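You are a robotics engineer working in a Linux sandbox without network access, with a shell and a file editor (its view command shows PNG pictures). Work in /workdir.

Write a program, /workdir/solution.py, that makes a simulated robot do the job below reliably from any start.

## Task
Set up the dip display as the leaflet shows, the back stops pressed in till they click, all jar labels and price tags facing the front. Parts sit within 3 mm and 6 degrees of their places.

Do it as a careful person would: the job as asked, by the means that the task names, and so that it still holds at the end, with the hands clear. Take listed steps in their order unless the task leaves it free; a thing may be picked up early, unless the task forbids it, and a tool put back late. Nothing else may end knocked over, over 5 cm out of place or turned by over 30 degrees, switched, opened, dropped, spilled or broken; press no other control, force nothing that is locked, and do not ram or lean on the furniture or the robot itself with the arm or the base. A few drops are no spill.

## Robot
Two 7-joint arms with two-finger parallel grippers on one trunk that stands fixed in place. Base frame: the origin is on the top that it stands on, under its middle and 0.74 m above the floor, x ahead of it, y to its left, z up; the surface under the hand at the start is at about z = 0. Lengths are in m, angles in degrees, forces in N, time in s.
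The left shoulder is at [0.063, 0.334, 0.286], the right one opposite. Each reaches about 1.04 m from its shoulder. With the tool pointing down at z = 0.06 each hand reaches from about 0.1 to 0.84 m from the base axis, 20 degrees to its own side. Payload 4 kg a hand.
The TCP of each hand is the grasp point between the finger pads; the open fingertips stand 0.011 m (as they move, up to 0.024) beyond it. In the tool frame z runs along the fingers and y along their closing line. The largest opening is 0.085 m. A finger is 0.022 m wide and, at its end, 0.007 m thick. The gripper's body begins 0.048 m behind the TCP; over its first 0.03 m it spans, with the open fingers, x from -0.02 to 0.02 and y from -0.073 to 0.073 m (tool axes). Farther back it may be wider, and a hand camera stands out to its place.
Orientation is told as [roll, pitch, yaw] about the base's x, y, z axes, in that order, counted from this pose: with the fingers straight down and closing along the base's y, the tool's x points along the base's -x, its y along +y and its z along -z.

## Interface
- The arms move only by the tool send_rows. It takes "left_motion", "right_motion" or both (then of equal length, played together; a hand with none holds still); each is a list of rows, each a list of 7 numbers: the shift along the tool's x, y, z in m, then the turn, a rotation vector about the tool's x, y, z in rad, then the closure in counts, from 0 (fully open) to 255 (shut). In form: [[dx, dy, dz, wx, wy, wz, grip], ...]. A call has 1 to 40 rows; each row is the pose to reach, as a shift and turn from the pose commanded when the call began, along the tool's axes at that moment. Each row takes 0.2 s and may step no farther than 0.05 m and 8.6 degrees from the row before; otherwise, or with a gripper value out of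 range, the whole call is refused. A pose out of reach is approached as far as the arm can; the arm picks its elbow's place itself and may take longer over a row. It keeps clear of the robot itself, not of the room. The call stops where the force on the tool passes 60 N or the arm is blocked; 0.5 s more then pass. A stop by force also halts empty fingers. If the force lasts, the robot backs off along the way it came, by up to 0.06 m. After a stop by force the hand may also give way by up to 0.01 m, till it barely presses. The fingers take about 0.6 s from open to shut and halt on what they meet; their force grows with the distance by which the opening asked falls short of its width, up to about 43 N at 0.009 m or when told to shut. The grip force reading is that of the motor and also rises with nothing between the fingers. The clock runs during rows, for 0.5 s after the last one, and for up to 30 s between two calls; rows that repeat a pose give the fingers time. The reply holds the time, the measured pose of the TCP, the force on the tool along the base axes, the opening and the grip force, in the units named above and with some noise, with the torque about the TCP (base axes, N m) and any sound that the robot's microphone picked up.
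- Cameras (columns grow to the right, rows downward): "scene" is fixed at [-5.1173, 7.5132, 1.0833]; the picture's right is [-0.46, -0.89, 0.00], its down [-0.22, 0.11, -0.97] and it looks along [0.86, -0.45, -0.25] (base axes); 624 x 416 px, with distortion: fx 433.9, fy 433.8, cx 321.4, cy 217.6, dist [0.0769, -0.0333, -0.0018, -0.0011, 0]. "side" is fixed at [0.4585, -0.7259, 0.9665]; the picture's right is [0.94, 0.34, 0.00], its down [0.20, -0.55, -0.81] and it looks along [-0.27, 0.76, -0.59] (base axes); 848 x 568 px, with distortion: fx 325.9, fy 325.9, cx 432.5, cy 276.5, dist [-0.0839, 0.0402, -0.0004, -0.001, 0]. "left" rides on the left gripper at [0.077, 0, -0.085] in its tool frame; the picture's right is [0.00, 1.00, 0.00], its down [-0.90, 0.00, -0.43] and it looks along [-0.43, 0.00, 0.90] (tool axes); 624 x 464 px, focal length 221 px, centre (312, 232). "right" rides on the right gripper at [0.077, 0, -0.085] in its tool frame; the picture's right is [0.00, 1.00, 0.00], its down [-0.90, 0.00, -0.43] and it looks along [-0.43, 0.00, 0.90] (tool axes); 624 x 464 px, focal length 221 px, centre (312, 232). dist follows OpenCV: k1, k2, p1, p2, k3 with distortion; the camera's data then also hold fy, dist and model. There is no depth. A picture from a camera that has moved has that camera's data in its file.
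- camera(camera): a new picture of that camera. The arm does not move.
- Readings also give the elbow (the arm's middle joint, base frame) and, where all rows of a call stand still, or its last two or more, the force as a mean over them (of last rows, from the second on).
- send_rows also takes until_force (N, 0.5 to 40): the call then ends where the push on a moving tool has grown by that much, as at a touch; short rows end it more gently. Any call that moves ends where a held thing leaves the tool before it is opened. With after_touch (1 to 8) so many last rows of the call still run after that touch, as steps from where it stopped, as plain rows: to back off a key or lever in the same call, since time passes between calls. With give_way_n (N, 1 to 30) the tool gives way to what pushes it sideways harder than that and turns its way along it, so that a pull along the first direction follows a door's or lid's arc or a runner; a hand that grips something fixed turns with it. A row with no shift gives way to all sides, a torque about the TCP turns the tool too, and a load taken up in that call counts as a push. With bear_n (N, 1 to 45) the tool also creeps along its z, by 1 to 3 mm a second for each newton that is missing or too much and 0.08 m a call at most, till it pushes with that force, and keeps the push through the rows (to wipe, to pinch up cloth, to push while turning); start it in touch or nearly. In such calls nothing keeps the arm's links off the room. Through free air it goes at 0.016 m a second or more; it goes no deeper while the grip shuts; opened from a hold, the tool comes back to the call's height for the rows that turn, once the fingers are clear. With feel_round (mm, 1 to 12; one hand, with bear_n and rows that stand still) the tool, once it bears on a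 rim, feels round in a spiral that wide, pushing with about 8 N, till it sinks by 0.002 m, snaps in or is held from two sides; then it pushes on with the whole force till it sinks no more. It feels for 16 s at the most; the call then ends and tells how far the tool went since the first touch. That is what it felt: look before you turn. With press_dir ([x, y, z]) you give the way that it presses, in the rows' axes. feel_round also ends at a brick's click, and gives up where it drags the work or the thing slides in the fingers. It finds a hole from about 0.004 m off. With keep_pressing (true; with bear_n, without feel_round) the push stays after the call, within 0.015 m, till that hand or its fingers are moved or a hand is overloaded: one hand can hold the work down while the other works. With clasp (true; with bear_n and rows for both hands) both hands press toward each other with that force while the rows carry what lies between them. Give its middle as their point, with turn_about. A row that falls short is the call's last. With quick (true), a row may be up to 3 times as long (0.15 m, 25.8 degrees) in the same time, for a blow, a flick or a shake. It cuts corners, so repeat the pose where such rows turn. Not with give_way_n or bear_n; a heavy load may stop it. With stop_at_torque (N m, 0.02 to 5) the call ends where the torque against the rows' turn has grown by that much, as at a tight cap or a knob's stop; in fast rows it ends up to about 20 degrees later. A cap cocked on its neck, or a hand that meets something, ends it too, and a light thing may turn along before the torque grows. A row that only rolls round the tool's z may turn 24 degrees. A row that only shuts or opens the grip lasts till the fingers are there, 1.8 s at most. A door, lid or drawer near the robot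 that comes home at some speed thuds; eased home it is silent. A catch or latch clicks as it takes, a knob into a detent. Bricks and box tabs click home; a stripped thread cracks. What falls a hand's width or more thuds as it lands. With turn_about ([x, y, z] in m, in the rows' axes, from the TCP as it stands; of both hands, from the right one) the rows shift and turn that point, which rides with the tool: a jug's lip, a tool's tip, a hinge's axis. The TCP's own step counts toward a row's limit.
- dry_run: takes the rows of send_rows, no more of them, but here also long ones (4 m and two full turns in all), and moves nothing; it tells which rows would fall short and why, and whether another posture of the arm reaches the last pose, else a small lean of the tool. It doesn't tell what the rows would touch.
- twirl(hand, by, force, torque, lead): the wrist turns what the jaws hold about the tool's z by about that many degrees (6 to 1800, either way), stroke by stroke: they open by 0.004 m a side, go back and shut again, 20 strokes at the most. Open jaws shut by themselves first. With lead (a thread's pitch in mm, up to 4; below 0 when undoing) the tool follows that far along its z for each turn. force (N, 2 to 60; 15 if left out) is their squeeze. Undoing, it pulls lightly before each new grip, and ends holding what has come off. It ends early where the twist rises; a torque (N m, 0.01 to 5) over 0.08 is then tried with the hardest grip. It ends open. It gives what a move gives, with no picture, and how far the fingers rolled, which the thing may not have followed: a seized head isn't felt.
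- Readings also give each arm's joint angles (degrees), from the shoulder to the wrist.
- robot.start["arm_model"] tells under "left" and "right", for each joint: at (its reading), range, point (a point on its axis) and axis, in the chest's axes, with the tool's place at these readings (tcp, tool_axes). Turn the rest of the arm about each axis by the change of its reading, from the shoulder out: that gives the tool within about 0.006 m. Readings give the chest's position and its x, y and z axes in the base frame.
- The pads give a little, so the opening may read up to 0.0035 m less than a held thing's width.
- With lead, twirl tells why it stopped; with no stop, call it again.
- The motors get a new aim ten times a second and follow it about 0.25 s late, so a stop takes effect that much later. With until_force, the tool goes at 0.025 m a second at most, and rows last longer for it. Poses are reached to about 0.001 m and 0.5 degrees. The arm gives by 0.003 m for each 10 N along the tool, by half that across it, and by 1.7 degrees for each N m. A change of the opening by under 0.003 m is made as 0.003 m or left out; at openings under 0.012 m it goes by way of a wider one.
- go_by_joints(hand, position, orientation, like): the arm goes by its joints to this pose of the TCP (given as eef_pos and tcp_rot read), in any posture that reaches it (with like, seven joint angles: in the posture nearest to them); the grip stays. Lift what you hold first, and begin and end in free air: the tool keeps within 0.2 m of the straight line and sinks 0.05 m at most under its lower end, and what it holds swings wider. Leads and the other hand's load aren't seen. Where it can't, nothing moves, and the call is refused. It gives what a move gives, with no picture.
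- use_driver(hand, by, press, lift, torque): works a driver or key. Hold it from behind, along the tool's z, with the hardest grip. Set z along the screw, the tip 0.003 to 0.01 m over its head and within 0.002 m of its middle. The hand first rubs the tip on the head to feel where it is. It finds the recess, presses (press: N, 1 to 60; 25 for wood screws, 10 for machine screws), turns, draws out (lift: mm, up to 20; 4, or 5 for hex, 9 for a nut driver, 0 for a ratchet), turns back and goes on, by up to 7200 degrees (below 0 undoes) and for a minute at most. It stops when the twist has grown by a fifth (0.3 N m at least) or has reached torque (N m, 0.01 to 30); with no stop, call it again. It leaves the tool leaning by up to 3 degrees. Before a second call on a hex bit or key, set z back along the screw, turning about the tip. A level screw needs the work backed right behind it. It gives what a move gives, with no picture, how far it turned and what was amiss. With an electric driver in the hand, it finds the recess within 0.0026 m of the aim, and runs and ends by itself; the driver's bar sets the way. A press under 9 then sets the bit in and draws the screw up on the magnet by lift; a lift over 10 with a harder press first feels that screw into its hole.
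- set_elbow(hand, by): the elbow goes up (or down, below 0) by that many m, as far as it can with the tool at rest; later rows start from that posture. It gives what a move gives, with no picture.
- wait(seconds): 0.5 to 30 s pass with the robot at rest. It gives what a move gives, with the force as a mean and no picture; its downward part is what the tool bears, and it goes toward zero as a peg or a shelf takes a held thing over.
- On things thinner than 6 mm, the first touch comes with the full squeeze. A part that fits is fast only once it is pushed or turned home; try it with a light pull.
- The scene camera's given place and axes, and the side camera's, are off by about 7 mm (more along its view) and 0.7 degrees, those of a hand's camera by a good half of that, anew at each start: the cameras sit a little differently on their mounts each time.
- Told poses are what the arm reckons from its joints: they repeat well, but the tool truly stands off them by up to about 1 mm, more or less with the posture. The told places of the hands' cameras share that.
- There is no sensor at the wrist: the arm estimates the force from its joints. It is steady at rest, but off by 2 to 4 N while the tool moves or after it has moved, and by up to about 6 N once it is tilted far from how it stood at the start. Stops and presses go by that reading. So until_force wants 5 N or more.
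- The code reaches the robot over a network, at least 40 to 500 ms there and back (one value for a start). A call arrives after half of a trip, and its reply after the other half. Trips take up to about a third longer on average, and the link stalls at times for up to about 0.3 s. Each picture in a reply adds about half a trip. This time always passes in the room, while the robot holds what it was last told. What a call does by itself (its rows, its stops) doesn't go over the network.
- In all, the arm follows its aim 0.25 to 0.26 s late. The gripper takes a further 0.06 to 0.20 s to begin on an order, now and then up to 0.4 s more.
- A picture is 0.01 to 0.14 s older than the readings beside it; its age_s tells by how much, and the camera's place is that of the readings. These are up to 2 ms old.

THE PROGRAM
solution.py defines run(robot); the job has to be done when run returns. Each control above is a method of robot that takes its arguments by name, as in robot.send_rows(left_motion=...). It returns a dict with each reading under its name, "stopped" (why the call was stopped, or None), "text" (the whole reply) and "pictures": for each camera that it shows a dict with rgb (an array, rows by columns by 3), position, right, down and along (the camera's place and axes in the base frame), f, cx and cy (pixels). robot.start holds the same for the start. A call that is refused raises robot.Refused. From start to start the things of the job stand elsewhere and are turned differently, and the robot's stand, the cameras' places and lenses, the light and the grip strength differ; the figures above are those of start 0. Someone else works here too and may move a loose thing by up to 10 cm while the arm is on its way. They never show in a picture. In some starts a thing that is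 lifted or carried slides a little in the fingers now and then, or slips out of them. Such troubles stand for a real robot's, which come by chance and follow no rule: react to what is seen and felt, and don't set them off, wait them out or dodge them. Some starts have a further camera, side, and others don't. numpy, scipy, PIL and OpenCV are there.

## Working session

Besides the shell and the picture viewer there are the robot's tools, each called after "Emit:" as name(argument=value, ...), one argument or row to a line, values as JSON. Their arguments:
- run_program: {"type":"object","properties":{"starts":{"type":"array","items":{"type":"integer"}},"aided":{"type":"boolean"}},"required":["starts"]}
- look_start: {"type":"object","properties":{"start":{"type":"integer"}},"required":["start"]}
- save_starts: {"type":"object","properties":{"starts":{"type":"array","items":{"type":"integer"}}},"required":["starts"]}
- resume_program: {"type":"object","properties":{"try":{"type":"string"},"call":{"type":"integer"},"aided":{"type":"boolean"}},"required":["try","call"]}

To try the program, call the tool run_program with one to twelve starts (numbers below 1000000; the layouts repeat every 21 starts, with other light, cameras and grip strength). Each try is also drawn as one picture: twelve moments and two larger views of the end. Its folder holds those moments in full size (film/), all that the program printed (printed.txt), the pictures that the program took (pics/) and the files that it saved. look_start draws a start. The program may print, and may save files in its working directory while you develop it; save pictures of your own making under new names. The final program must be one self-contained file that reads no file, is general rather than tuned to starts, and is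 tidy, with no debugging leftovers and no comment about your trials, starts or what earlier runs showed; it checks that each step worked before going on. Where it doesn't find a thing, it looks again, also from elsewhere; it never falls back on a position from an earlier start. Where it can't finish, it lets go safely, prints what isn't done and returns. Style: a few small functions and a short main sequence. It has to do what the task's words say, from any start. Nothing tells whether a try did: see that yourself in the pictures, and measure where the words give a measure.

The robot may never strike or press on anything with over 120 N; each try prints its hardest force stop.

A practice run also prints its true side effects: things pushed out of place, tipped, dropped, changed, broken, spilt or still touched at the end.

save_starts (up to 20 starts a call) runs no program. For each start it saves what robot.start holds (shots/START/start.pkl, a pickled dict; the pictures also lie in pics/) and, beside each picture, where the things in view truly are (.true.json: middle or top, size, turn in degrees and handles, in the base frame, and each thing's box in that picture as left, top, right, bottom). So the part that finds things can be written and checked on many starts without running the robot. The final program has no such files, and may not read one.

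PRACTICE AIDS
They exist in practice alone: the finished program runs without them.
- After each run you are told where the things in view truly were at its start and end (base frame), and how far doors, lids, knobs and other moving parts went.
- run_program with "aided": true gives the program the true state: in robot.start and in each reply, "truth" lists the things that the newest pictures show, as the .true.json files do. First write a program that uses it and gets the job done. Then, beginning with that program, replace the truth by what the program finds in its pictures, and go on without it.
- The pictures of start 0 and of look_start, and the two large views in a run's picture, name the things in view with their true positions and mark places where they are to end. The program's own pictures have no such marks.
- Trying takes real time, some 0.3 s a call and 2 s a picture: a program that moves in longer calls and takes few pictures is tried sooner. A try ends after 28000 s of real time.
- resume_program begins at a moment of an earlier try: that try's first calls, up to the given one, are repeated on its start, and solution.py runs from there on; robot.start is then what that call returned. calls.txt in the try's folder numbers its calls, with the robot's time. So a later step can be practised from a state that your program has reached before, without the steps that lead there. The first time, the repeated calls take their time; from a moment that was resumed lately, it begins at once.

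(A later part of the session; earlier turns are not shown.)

```bash
cd /workdir; cat src/c_see.py
```

```text
# ---------------------------------------------------------------- pictures

CELL = 0.004
LABEL = 80  # a jar's label reaches this many degrees to either side of its front
ROUND = np.array([heading(a) for a in range(360)])


def features(rgb):
    """Log colours in which hue counts for more than brightness."""
    logs = np.log(np.maximum(rgb, 0) + 20)
    return logs - 0.55 * logs.mean(-1, keepdims=True)


class View:
    """One picture of a hand's camera. `blockers` are the robot's parts as they stood then."""

    def __init__(self, picture, arm, blockers):
        axes = np.stack([picture['right'], picture['down'], picture['along']], 1)
        self.told = pose(picture['position'], Rotation.from_matrix(axes).as_matrix())
        self.arm, self.blockers = arm, blockers
        self.f, self.centre = picture['f'], np.array([picture['cx'], picture['cy']]) - 0.5
        self.rgb = cv2.GaussianBlur(picture['rgb'].astype(np.float32), (0, 0), 0.6)
        self.size = np.array(self.rgb.shape[1::-1])

    @property
    def pose(self):
        return self.told @ self.arm.mount

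    def pixels(self, points):
        local = apply(inv(self.pose), points)
        return local[..., :2] / np.maximum(local[..., 2:], 1e-4) * self.f + self.centre

    def rays(self, pixels):
        flat = (pixels - self.centre) / self.f
        return unit(np.c_[flat, np.ones(len(flat))] @ self.pose[:3, :3].T)

    def inside(self, pixels, rim=3):
        return ((pixels > rim) & (pixels < self.size - 1 - rim)).all(-1)

    def colours(self, pixels):
        """The white-balanced colours at a grid of pixels."""
        grid = pixels.astype(np.float32)
        return self.arm.gain * cv2.remap(self.rgb, grid[..., 0], grid[..., 1], cv2.INTER_CUBIC,
                                         borderMode=cv2.BORDER_REPLICATE)

    def render(self, bodies, cell):
        """The height and the tint of the bodies or the robot, in cells of so many pixels."""
        grid = np.stack(np.meshgrid(*((np.arange(n // cell) + 0.5) * cell - 0.5 for n in self.size)), -1)
        rays = self.rays(grid.reshape(-1, 2))
        depth, _, tints = Scene(bodies + self.blockers).cast(self.pose[:3, 3], rays)
        return (self.pose[2, 3] + depth * rays[:, 2]).reshape(grid.shape[:2]), tints.reshape(*grid.shape[:2], 3)

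    def unblocked(self):
        return cv2.erode(np.isinf(self.render([], 8)[0]).astype(np.uint8), np.ones((2, 2))) > 0

    def shows(self, pixels):
        """Which pixels lie in the picture and are not hidden by the robot."""
        cells = np.clip(pixels, 0, self.size - 1).astype(int) // 8
        return self.inside(pixels) & self.unblocked[cells[..., 1], cells[..., 0]]


def grid_over(low, high, step):
    xs, ys = (np.arange(a, b + step / 2, step) for a, b in zip(low, high))
    return np.stack(np.meshgrid(xs, ys, [0.], indexing='ij'), -1)[:, :, 0]


def white_balance(arm, views):
    """Scale the camera's colours so that the bare table between the arms has its known tint."""
    pixels = [v.pixels(grid_over((0.1, -0.3), (0.4, 0.3), 0.01)) for v in views]
    seen = np.vstack([v.colours(p)[v.shows(p)] for v, p in zip(views, pixels)])
    logs = features(seen)
    crowd = (np.linalg.norm(logs[:, None] - logs[::10], axis=2) < 0.04).sum(1)
    arm.gain = arm.gain * TINTS['table'] / np.median(seen[np.linalg.norm(logs - logs[crowd.argmax()], axis=1) < 0.08], 0)


def layers(bodies):
    """Bodies seen from straight above: the height, colour features and places of each patch of one colour."""
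    scene = Scene(bodies)
    places = grid_over(scene.low.min(0)[:2] - 0.01, scene.high.max(0)[:2] + 0.01, 0.001).reshape(-1, 3)
    rays = unit(places - Z * 100)
    depth, _, tints = Scene(bodies + [Body('table', pose())]).cast(Z * 100, rays)
    keys = np.c_[((100 + depth * rays[:, 2]) / 0.005).round(), (tints / 25).round()]
    out = []
    for key in np.unique(keys[np.isfinite(keys).all(1)], axis=0):
        own = (keys == key).all(1)
        if own.sum() > 80:
            out.append((key[0] * 0.005, features(tints[own].mean(0)), places[own]))
    return out


def search(views, bodies, low, high, yaws):
    """Slide and turn bodies over a region; the (match, pose) of the best places, the best first."""
    grid, patches, maps = grid_over(low, high, CELL), layers(bodies), {}
    for height in {p[0] for p in patches}:
        maps[height] = np.zeros((*grid.shape[:2], 5), np.float32)
        for view in views:
            pixels, sight = view.pixels(grid + Z * height), view.pose[:3, 3] - grid
            logs, weight = features(view.colours(pixels)), view.shows(pixels) * unit(sight)[..., 2] ** 4
            maps[height] += weight[..., None] * np.dstack([logs, (logs ** 2).sum(-1), np.ones(grid.shape[:2])])
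    reach = int(max(np.linalg.norm(p[2], axis=1).max() for p in patches) / CELL) + 1
    bins = (np.arange(-reach, reach + 2) - 0.5) * CELL
    shares = np.array([len(p[2]) ** 0.5 for p in patches])
    tints, matches = np.array([p[1] for p in patches]), []
    for yaw in yaws:
        kernels = [np.histogram2d(*apply(pose(turn=Z * yaw), p[2])[:, :2].T, (bins, bins))[0] / len(p[2]) for p in patches]
        sums = np.array([share / shares.sum() * cv2.filter2D(maps[p[0]], -1, k, borderType=cv2.BORDER_CONSTANT)
                         for p, k, share in zip(patches, kernels, shares)])
        count = sums[..., 4].sum(0).clip(0.01)
        sums /= count[..., None]
        seen, wanted = sums[..., :3].sum(0), np.tensordot(sums[..., 4], tints, (0, 0))
        together = np.einsum('lxyc,lc->xy', sums[..., :3], tints) - (seen * wanted).sum(-1)
        spread = (sums[..., 3].sum(0) + np.tensordot(sums[..., 4], (tints ** 2).sum(1), (0, 0))
                  - (seen ** 2).sum(-1) - (wanted ** 2).sum(-1))
        trust = (count - 0.01) / (count + 0.04)
        matches.append(2 * together / (spread.clip(1e-3) + ((seen - wanted) ** 2).sum(-1)) * trust)
    best, turn = np.max(matches, 0), np.argmax(matches, 0)
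    peaks = np.argwhere((best == maximum_filter(best, 11)) & (best > 0.1))
    return sorted(((best[i, j], pose(grid[i, j], Z * yaws[turn[i, j]])) for i, j in peaks), key=lambda p: -p[0])[:40]


class Edges:
    """The edges that some bodies should show in a view, and where the picture has them."""

    def __init__(self, view, bodies, others, reach):
        scene, eye = Scene(bodies + others + view.blockers), view.pose[:3, 3]
        rows = []
        for i, (solid, body) in enumerate(zip(scene.solids, scene.owners)):
            if solid.crisp and body in bodies:
                planes = scene.planes[i][solid.faces]
                front = planes[..., :3] @ eye + planes[..., 3] > 0
                sharp = (planes[:, 0, :3] * planes[:, 1, :3]).sum(1) < 0.8
                keep = front.any(1) & (sharp | ~front.all(1))
                rows.append(np.c_[apply(body.pose, solid.points), solid.along @ body.pose[:3, :3].T,
                                  np.full(len(keep), i)][keep])
        rows = np.vstack(rows)
        rows = rows[view.inside(view.pixels(rows[:, :3]), 5)]
        sight = rows[:, :3] - eye
        rows = rows[scene.cast(eye, unit(sight), rows[:, 6].astype(int))[0] > np.linalg.norm(sight, axis=1) - MM]
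        pixels = view.pixels(rows[:, :3])
        across = unit((view.pixels(rows[:, :3] + rows[:, 3:6] * 1e-4) - pixels) @ [[0, 1], [-1, 0]] + 1e-12)
        sides = [scene.cast(eye, view.rays(pixels + s * across))[2] for s in (-1, 1, -3.5, 3.5)]
        step = sides[1] - sides[0]
        keep = (np.linalg.norm(step, axis=1) > 35) & np.isfinite(sides[2] + sides[3]).all(1)
        self.view, self.points, self.across, self.expected = view, rows[keep, :3], across[keep], keep.sum()
        self.found, self.strong = pixels[keep], np.zeros(self.expected, bool)
        if self.expected:
            self.trace(step[keep], reach)

    def trace(self, step, reach):
        """Look across each edge for the expected step in colour, the nearer the better."""
        offsets = np.arange(-reach - 1, reach + 1.01, 0.5)
        colours = self.view.colours(self.found[:, None] + offsets[:, None] * self.across[:, None])
        slope = colours[:, 2:] - colours[:, :-2]
        rise = (slope * unit(step)[:, None]).sum(-1)
        rise -= 0.5 * np.linalg.norm(slope - rise[..., None] * unit(step)[:, None], axis=-1)
        peaked = (rise[:, 1:-1] >= rise[:, :-2]) & (rise[:, 1:-1] >= rise[:, 2:])
        size = np.linalg.norm(step, axis=1)
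        worth = peaked * np.minimum(rise[:, 1:-1], 0.4 * size[:, None]) * (1 - 0.5 * (offsets[2:-2] / reach) ** 2)
        k, i = worth.argmax(1) + 1, np.arange(len(step))
        before, top, after = rise[i, k - 1], rise[i, k], rise[i, k + 1]
        offset = offsets[k + 1] + 0.25 * (before - after) / np.minimum(before - 2 * top + after, -1e-6)
        self.strong = worth.max(1) > np.maximum(0.06 * size, 3)
        self.found = self.found + (self.strong * offset)[:, None] * self.across

    def misses(self, change=np.eye(4)):
        return ((self.view.pixels(apply(change, self.points)) - self.found) * self.across).sum(1)[self.strong]


def match(views, bodies, others):
    """The share of the bodies' edges that the views show in their places, and how many there should be."""
    edges = [Edges(v, bodies, others, 2) for v in views]
    expected = sum(e.expected for e in edges)
    return sum((np.abs(e.misses()) < 1).sum() for e in edges) / max(expected, 1), expected


def clarity(view, bodies, others):
    """How much of some bodies a view shows, and how near."""
    return match([view], bodies, others)[1] / np.linalg.norm(view.pose[:3, 3] - bodies[0].pose[:3, 3]) ** 2


def hues(rgb):
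    """The hue in degrees, which neither shade nor gloss changes, and the saturation."""
    hsv = cv2.cvtColor(np.float32(rgb).reshape(1, -1, 3), cv2.COLOR_RGB2HSV).reshape(np.shape(rgb))
    return hsv[..., 0], hsv[..., 1]


def colour_of(views, jar, others):
    """Which of the lanes' colours a jar's lid has. The steeper a view, the less can be in its way."""
    lid, scene, votes = apply(jar.pose, ROUND[::45] * 0.012 + Z * 0.074), Scene(others), collections.Counter()
    for view in views:
        sight, pixels = lid - view.pose[:3, 3], view.pixels(lid[None])
        free = view.shows(pixels)[0] & (scene.cast(view.pose[:3, 3], unit(sight))[0] > np.linalg.norm(sight, axis=1))
        hue, saturation = hues(view.colours(pixels)[0])
        for colour in LANES:
            alike = np.abs((hue - hues(TINTS[colour])[0] + 180) % 360 - 180) < 20
            votes[colour] += (free & alike & (saturation > 0.3)) @ unit(sight)[:, 2] ** 4
    return max(LANES, key=votes.get)


def solve(misses, so_far, spread):
    """The change that makes the misses least, outliers aside, while the whole change keeps to its prior spread."""
    def residuals(x):
        miss = misses(x * spread)
        return np.r_[np.sign(miss) * np.sqrt(np.log1p(miss ** 2)), so_far / spread + x]

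    return spread * least_squares(residuals, np.zeros(len(spread)), max_nfev=12, xtol=1e-3, ftol=1e-3).x


def spreads(shift, turn):
    """Six prior spreads from mm and degrees, each one number or three."""
    return np.r_[np.ones(3) * shift * MM, np.radians(np.ones(3) * turn)] + 1e-7


def fit(views, bodies, others, spread, reaches=(5, 3, 2), axes=None):
    """Move bodies as one till their edges lie on those of the views. `spread` counts along `axes`."""
    axes = pose(bodies[0].pose[:3, 3]) if axes is None else axes
    total = np.zeros(6)
    for reach in reaches:
        edges = [Edges(v, bodies, others, reach) for v in views]

        def change(six):
            return axes @ untwist(total + six) @ inv(untwist(total)) @ inv(axes)

        six = solve(lambda x: np.concatenate([e.misses(change(x)) for e in edges]) / (0.25 * reach), total, spread)
        for body in bodies:
            body.pose = change(six) @ body.pose
        total += six
    return match(views, bodies, others)


def odd_hue(seen, tints, bare, part):
    """Where a picture has a coloured part's hues in place of the expected tints, and where that could be told."""
    def unlike(colours):
        hue, saturation = hues(colours)
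        wanted = hues([solid.tint for solid in part.solids])[0]
        coloured = saturation > np.where(np.abs(hue - 35) < 22, 0.33, 0.2)  # shadows on the table are brownish
        return np.where(coloured, np.abs((hue[..., None] - wanted + 180) % 360 - 180).min(-1), 60)

    contrast = cv2.erode(unlike(tints) * bare, np.ones((3, 3))).clip(0, 50)
    return unlike(seen) < contrast / 2, contrast > 5


def odd_shade(seen, tints, bare, part):
    """The same for a part without much colour: the picture is compared once the uneven light is taken out."""
    wanted = features(tints)
    bare = bare & (cv2.morphologyEx(wanted, cv2.MORPH_GRADIENT, np.ones((3, 3))).max(-1) < 0.05)
    excess, toward = features(seen) - wanted, features(part.solids[0].tint) - wanted
    light, stray = np.median(excess[bare], 0), np.zeros_like(bare)
    for _ in range(4):
        weight = np.float32(bare & ~stray) / (1 + ((excess - light) ** 2).sum(-1) / 0.05 ** 2)
        light = (cv2.GaussianBlur(np.float32(excess * weight[..., None]), (0, 0), 20)
                 / cv2.GaussianBlur(np.float32(weight + 1e-6), (0, 0), 20)[..., None])
        stray = ((excess - light) * unit(toward)).sum(-1) > np.maximum(0.05, 0.45 * np.linalg.norm(toward, axis=-1))
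    return bare & stray, bare


def stray_patch(view, part, things):
    """A map of a view: 1 on the largest patch of a part's tints that lies on a bare top, -1 on the rest of those tops."""
    heights, tints = view.render(things, 2)
    seen = cv2.resize(view.rgb * view.arm.gain, None, fx=0.5, fy=0.5, interpolation=cv2.INTER_AREA)
    bare = (np.abs(heights) < 0.025) & np.isfinite(tints[..., 0])
    odd = odd_hue if hues(part.solids[0].tint)[1] > 0.4 else odd_shade
    stray, known = odd(seen, np.float32(np.nan_to_num(tints)), bare, part.plain())
    stray = cv2.morphologyEx(np.uint8(stray), cv2.MORPH_OPEN, np.ones((2, 2) if odd is odd_hue else (3, 3)))
    patches, out = cv2.connectedComponents(cv2.dilate(stray, np.ones((7, 7))))[1] * stray, -np.float32(known)
    if stray.any():
        largest = patches == np.bincount(patches[stray > 0]).argmax()
        cv2.fillConvexPoly(out, cv2.convexHull(cv2.findNonZero(np.uint8(largest))), 1)
    return cv2.resize(out, None, fx=2, fy=2)


def patch_middle(views, maps, low, high):
    """The point in a region on which the views' patches best agree, or None."""
    heights = np.arange(0.005, 0.07, 0.005)
    grid, votes = np.vstack([grid_over(low, high, CELL) + Z * z for z in heights]), 0
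    for view, patch in zip(views, maps):
        pixels = view.pixels(grid).astype(np.float32)
        votes = votes + cv2.remap(cv2.GaussianBlur(patch.clip(0), (0, 0), 12), pixels[..., 0], pixels[..., 1], cv2.INTER_LINEAR)
    votes *= 1 - np.abs(grid[..., 2] - 0.03)
    best = grid[votes == votes.max()][0]
    near = (votes > 0.8 * votes.max()) & (np.linalg.norm(grid - best, axis=-1) < 0.15)
    return grid[near].mean(0) if votes.max() > 0.05 else None


def cover(views, maps, part):
    """The sum of the views' maps within the outline of a part."""
    corners, total = apply(part.pose, np.vstack([s.corners for s in part.solids])), 0
    for view, patch in zip(views, maps):
        hull = cv2.convexHull((view.pixels(corners).clip(0, view.size - 1) * 8).round().astype(np.int32))
        left, top, wide, high = cv2.boundingRect(hull // 8)
        window = patch[top:top + high, left:left + wide]
        total += (window * cv2.fillConvexPoly(np.zeros_like(window), hull - np.int32([left, top]) * 8, 1, shift=3)).sum()
    return total


def outlines(views, maps, part, middle):
    """Copies of a part near a point whose outlines fit the maps: level and leaning, from each way that it can rest."""
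    def moved(body, x):
        return body.moved(x[:3] * MM, 2 * np.r_[x[4:], 0, 0][:2] @ [X, Y] + 2 * x[3] * Z)

    for rest, yaws in itertools.product(part.rests(), (range(0, 180, 15), range(180, 360, 15))):
        lying = part.plain().at(rest)
        trial = max((lying.moved(middle - lying.middle, Z * yaw) for yaw in yaws), key=lambda t: cover(views, maps, t))
        for free in (4, 6):
            options = dict(initial_simplex=np.eye(free + 1, free) * 8, maxfev=30 * free, xatol=0.3, fatol=10)
            trial = moved(trial, minimize(lambda x: -cover(views, maps, moved(trial, x)), np.zeros(free),
                                          method='Nelder-Mead', options=options).x)
            yield part.at(trial.pose)


def fit_resting(views, part, others):
    """Fit a part to the views, as level unless they show it leaning; its share of edges, and their count."""
    fit(views, [part], others, spreads(3, 8), (7, 4, 2), pose(part.middle))
    up = part.pose[2, :3]
    part.pose = part.moved(0, np.degrees(np.cross(part.pose[:3, :3] @ unit(up * (np.abs(up) > min(0.14, 0.008 / part.size.max()))), Z))).pose
    return fit(views, [part], others, spreads(2, (0, 0, 2)), (3, 2), pose(part.middle))


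def calibrate(arms, views, base, others):
    """Find how each camera sits on its hand, and the base's place with that, from views of the base."""
    spread = np.r_[spreads(4, 0.5), spreads(4, 0.5), spreads((5, 5, 0), (0, 0, 2))]
    for reach in (9, 6, 4, 3, 2, 2):
        edges = [Edges(v, [base], others, reach) for v in views]
        mounts, place = np.concatenate([twist(arm.mount) for arm in arms]), base.pose

        def misses(x):
            for arm, six in zip(arms, (mounts + x[:12]).reshape(2, 6)):
                arm.mount = untwist(six)
            base.pose = place @ untwist(x[12:])
            return np.concatenate([e.misses(base.pose @ inv(place)) for e in edges]) / (0.25 * reach)

        misses(solve(misses, np.r_[mounts, np.zeros(6)], spread))
    return min(match([v for v in views if v.arm is arm], [base], others)[0] for arm in arms)


def legibility(eye, jar, things, some=np.s_[:]):
    """Points on a jar's wall, by height and degree; how squarely an eye faces each, and how well it sees it."""
    wall = ROUND * 0.027 + np.arange(18, 44, 2)[:, None, None] * MM * Z
    points, normals = apply(jar.pose, wall[some]), unit(wall[some] * [1, 1, 0]) @ jar.pose[:3, :3].T
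    far = np.linalg.norm(eye - points, axis=2)
    facing = ((eye - points) * normals).sum(-1) / far
    weight = ((facing - 0.33) / 0.3).clip(0, 1) * (0.25 / far) ** 2
    weight[weight > 0] *= things.cast(eye, unit(points - eye)[weight > 0])[0] > far[weight > 0]
    return points, facing, weight


def label_profile(view, jar, others):
    """For each degree round a jar: how pale a view shows it and how sharply that changes, each with its weight."""
    points, facing, weight = legibility(view.pose[:3, 3], jar, Scene(others))
    free = (weight > 0) & view.shows(view.pixels(points))
    weight *= cv2.erode(np.tile(free, 3).astype(np.uint8), np.ones((3, 7)))[:, 360:720]
    blue = np.log(view.colours(view.pixels(points))[..., 2].clip(0) + 20) + facing  # glass is paler at a slant
    pale = np.sort(blue * (weight > 0), 0)[-2]
    weight = weight.mean(0) * ((weight > 0).sum(0) > 2)
    step = sum(np.roll(pale, -k) - np.roll(pale, k) for k in (3, 4)) / 2
    both = np.minimum(np.roll(weight, 4), np.roll(weight, -4))
    return np.array([((pale - 5.3) / 0.3).clip(-1, 1) * weight, weight, step * both, both, 0 * both])


def read_label(jar):
    """Turn a jar's pose to its label as seen so far; the odds of each turn, in degrees, that may remain."""
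    pale, weight, step, both, belief = jar.label
    covered = np.abs((np.arange(360) - np.arange(360)[:, None]) % 360 - 180) < LABEL
    score = belief + 0.4 * covered @ (pale / (weight + 0.3))
    for side in (-1, 1):
        score += 25 * np.roll((np.minimum(-side * step, 0.9 * both) - 0.25 * both) / (both + 0.15), 180 - side * LABEL)
    turn = score.argmax()
    jar.pose, jar.label = jar.pose @ pose(turn=Z * turn), np.roll(jar.label, -turn, 1)
    odds = np.roll(np.exp(score - score.max()), -turn)
    return odds / odds.sum()
```

```bash
cd /workdir; cat src/e_room.py src/e_s_find.py
```

```text
# ---------------------------------------------------------------- the room

YAWS = range(-48, 49, 6)


def from_above(target, earlier=(), slant=0):
    """Rates a camera pose: it should see a point at this slant from above, and not as the earlier views did."""
    return lambda camera: (abs(angle(camera[:3, 3] - target, Z) - slant) / 15
                           - min((angle(camera[:3, 3] - target, v.pose[:3, 3] - target) for v in earlier), default=0) / 15)


class Room:
    """The robot and what it knows of the things round it."""

    def __init__(self, robot):
        self.robot, self.arms = robot, [Arm(robot, name) for name in ('left', 'right')]
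        self.frame = [Body('trunk', pose())] + [Body('column', pose(arm.shoulder)) for arm in self.arms]
        self.things = [Body('table', pose(X * 0.24)), Body('backdrop', pose(X * 0.24))]
        self.banned, self.searching = set(), True

    def one(self, kind):
        return next(b for b in self.things if b.kind == kind)

    def region(self, margin):
        """The low and the high corner of the table's free top, less a margin."""
        corners = apply(self.one('table').pose, [(-0.3, -0.645, 0), (0.32, 0.645, 0)])[:, :2]
        return corners[0] + margin, corners[1] - margin

    def others(self, bodies):
        return [b for b in self.things if b not in bodies]

    def group(self, body):
        """A body's holder with all that stands in it."""
        holder = body.holder or body
        return [holder] + [b for b in self.things if b.holder is holder]

    def scene(self, *without):
        return Scene(self.others(without) + self.frame)

    def other(self, arm):
        return self.arms[1 - self.arms.index(arm)]

    def holder_at(self, seat):
        return next((b for b in self.things if b.kind in SEATS and Scene([b]).distance(seat[None, :3, 3], 0.01) < MM), None)

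    def free_seats(self, part):
        seats = [self.one(holder).pose @ seat.pose for holder in SEATS for seat in SEATS[holder] if seat.kind == part.kind]
        return [seat for seat in seats if all(apart(seat, b.pose)[0] > 0.02 for b in self.things if b.kind == part.kind)]

    def free_spots(self, part):
        """A few places on the table with much room round them."""
        low, high = self.region(0.1)
        spots = grid_over(np.maximum(low, (0.16, -0.44)), np.minimum(high, 0.44), 0.04).reshape(-1, 3)
        scene, best = self.scene(part, self.one('table')), []
        spaces = np.array([scene.distance(np.array([spot + Z * z for z in (0.005, 0.06)]), 0.11) for spot in spots])
        for k in np.argsort(np.abs(spots[:, 1]) / 10 - spaces):
            if spaces[k] > 0.05 and all(np.linalg.norm(spots[k] - other) > 0.1 for other in best):
                best.append(spots[k])
        return best[:3]

    def guard(self):
        """The layer that a hand keeps above on its way: loose jars, and all that is still sought, may stand anywhere."""
        return Body('unknown' if self.searching else 'jar height', pose())

    def go(self, arm, tool, gap=None):
        """Bring a hand to a pose and opening, with the other hand out of the way unless it holds something out."""
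        other = self.other(arm)
        for mover, *goal in [(other, other.rest, WIDEST)] * (not other.idle and not other.held) + [(arm, tool, gap)]:
            mover.travel(*goal, self.others([mover.held]), self.guard(), self.frame + self.other(mover).bodies())

    def look(self, arm):
        picture = self.robot.camera(camera=arm.name)['pictures'][arm.name]
        return View(picture, arm, self.frame + arm.bodies()[:1] + self.other(arm).bodies())

    def peek(self, target, far, dislike, arms=None):
        """Take a picture of a point from a good place."""
        scene = Scene(self.things + self.frame + [self.guard()])
        options = [viewpoint(arm, target, far, scene, dislike) for arm in arms or self.arms]
        _, arm, tool = min(options, key=lambda o: o[0] + o[1].idle)
        if tool is None:
            raise Trouble('found no place to look from')
        self.go(arm, tool, WIDEST)
        return self.look(arm)

    def sweep(self, radius, bearings):
        """Pictures of the whole top from high above."""
        views = []
        for arm, bearing in itertools.product(self.arms, bearings):
            self.go(arm, arm.unchart([bearing * np.sign(arm.shoulder[1]), radius, 0.38, 0, 0, 0]), WIDEST)
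            views.append(self.look(arm))
        return views

    def places(self, views, bodies, yaws):
        """Copies of bodies given about their origin at the few free places where the views best seem to show them."""
        taken = self.scene()
        trials = ([b.at(where @ b.pose) for b in bodies] for _, where in search(views, bodies, *self.region(0), yaws))
        return itertools.islice((t for t in trials if taken.distance(np.array([b.middle for b in t]), 0.01) > 0.002 and (
            not t[0].colour or t[0].colour == colour_of(views, t[0], self.things))), 4)

    def discover(self, views, bodies, yaws, most=3):
        """Add bodies to the things where the views show them; look from elsewhere if they don't."""
        for radius in (0.22, 0.4, None):
            best = 0.4, None
            for trial in self.places(views, bodies, yaws):
                clearest = sorted(views, key=lambda v: -clarity(v, trial, self.things))[:most]
                share, count = fit(clearest, trial, self.things, spreads((8, 8, 0), (0, 0, 4)), (7, 4, 2, 2))
                best = max(best, (share * count / (count + 20), trial), key=lambda option: option[0])
                if best[0] > 0.6:
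                    break
            if found := best[1]:
                for part in found[1:]:
                    part.holder = found[0]
                self.things += found
                return found[0]
            if radius:
                views += self.sweep(radius, (-50, -10, 30, 70))
        raise Trouble(f'cannot find the {bodies[0]}')

    def survey(self):
        """Find the base, calibrate the hand cameras on it, then find all the parts."""
        self.go(self.arms[0], self.arms[0].rest)
        views = self.sweep(0.3, (65, 15, -35))
        for arm in self.arms:
            white_balance(arm, [v for v in views if v.arm is arm])
        base = self.discover(views, [Body('base', pose())], YAWS, most=1)
        self.one('table').pose = self.one('backdrop').pose = base.pose
        for arm in self.arms[::-1]:
            own = []
            for _ in range(4):
                own.append(self.peek(base.pose[:3, 3], 0.28, lambda camera: angle(camera[:3, 3] - base.pose[:3, 3], Z) / 20
                                     - min((apart(camera, v.pose)[1] for v in own), default=0) / 15, [arm]))
            views += own
        if calibrate(self.arms, views, base, [self.one('table')]) < 0.5:
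            raise Trouble('the cameras do not make out the base')
        self.one('table').pose = self.one('backdrop').pose = base.pose
        for holder in ('rack', 'board'):
            self.discover(views, [Body(holder, pose())] + SEATS[holder], YAWS)
        for colour in list(LANES) * 2:
            self.discover(views, [Body('jar', pose(), colour)], [0])
        self.searching = False

    def review(self, view, also=None):
        """Check that the loose jars near a view still stand where they did, and note what it shows of their labels."""
        for jar in self.things:
            if jar.kind == 'jar' and (jar is also or not jar.holder) and apart(view.pose, jar.pose)[0] < 0.36:
                trial, others = jar.at(jar.pose), self.others([jar])
                share, count = fit([view], [trial], others, spreads((3, 3, 0), 0), (7, 4, 2))
                if count > 25 and (share < 0.3 or apart(trial.pose, jar.pose)[0] > 0.006):
                    raise Lost(jar, 'has been moved')
                if count > 25 and share > 0.55:
                    jar.label += label_profile(view, trial, others)

    def resting(self, views, part, spot):
        """The part as it has most likely come to rest near a spot, or None."""
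        maps = [stray_patch(view, part, self.things) for view in views]
        middle = patch_middle(views, maps, spot[:2] - 0.08, spot[:2] + 0.08)
        trials = [part.at(seat) for seat in self.free_seats(part) if apart(seat, pose(spot))[0] < 0.25]
        best, tops = (10, None), Scene([b for b in self.things if b.holder or b.kind in ('table', *SEATS)])
        for trial in trials + ([] if middle is None else list(outlines(views, maps, part, middle))):
            share, count = fit_resting(views, trial, self.things)
            gap = tops.clearance(Scene([trial]), pose())
            if abs(gap) < 0.006:
                best = max(best, (count * (share - 0.35), trial), key=lambda option: option[0])
        return best[1]

    def find(self, part):
        """Look for a part from several sides round the place where it was last, then everywhere."""
        aim = part.middle * [1, 1, 0]
        views, region = [self.peek(aim, 0.36, from_above(aim))], (aim[:2] - 0.2, aim[:2] + 0.2)
        for radius in (0.3, 0.22, 0.4, None):
            middle = patch_middle(views, [stray_patch(view, part, self.things) for view in views], *region)
            aim, close = aim if middle is None else middle, []
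            for _ in range(3):
                close.append(self.peek(aim, 0.26, from_above(aim, close, 30)))
            if found := self.resting(close, part, aim):
                found.holder = self.holder_at(found.pose) if found.kind != 'jar' and found.upright else None
                return self.things.append(found)
            if radius:
                views, region = self.sweep(radius, (-35, 15, 65)), self.region(0)
        raise Trouble(f'cannot find the {part}')

    def refind(self, thing):
        """Forget where a part, or a holder with all in it, is, and find it again."""
        group = self.group(thing) if thing.kind in SEATS else [thing]
        self.things, self.searching = self.others(group), True
        if thing.kind in SEATS:
            view = self.peek(thing.middle, 0.3, from_above(thing.middle))
            self.discover([view], [b.at(inv(thing.pose) @ b.pose) for b in group], YAWS)
        else:
            self.find(thing)
        self.searching = False

    def place_backdrop(self):
        """The cartons and the leaflet count as standing close behind the base, but not where a loose part is."""
        backdrop, parts = self.one('backdrop'), Scene([b for b in self.things if b.kind in PINCHES])
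        backdrop.pose = self.one('table').pose
        while parts.clearance(Scene([backdrop]), pose(), MM) < 0:
            backdrop.pose = shifted(backdrop.pose, X * 0.005)
```

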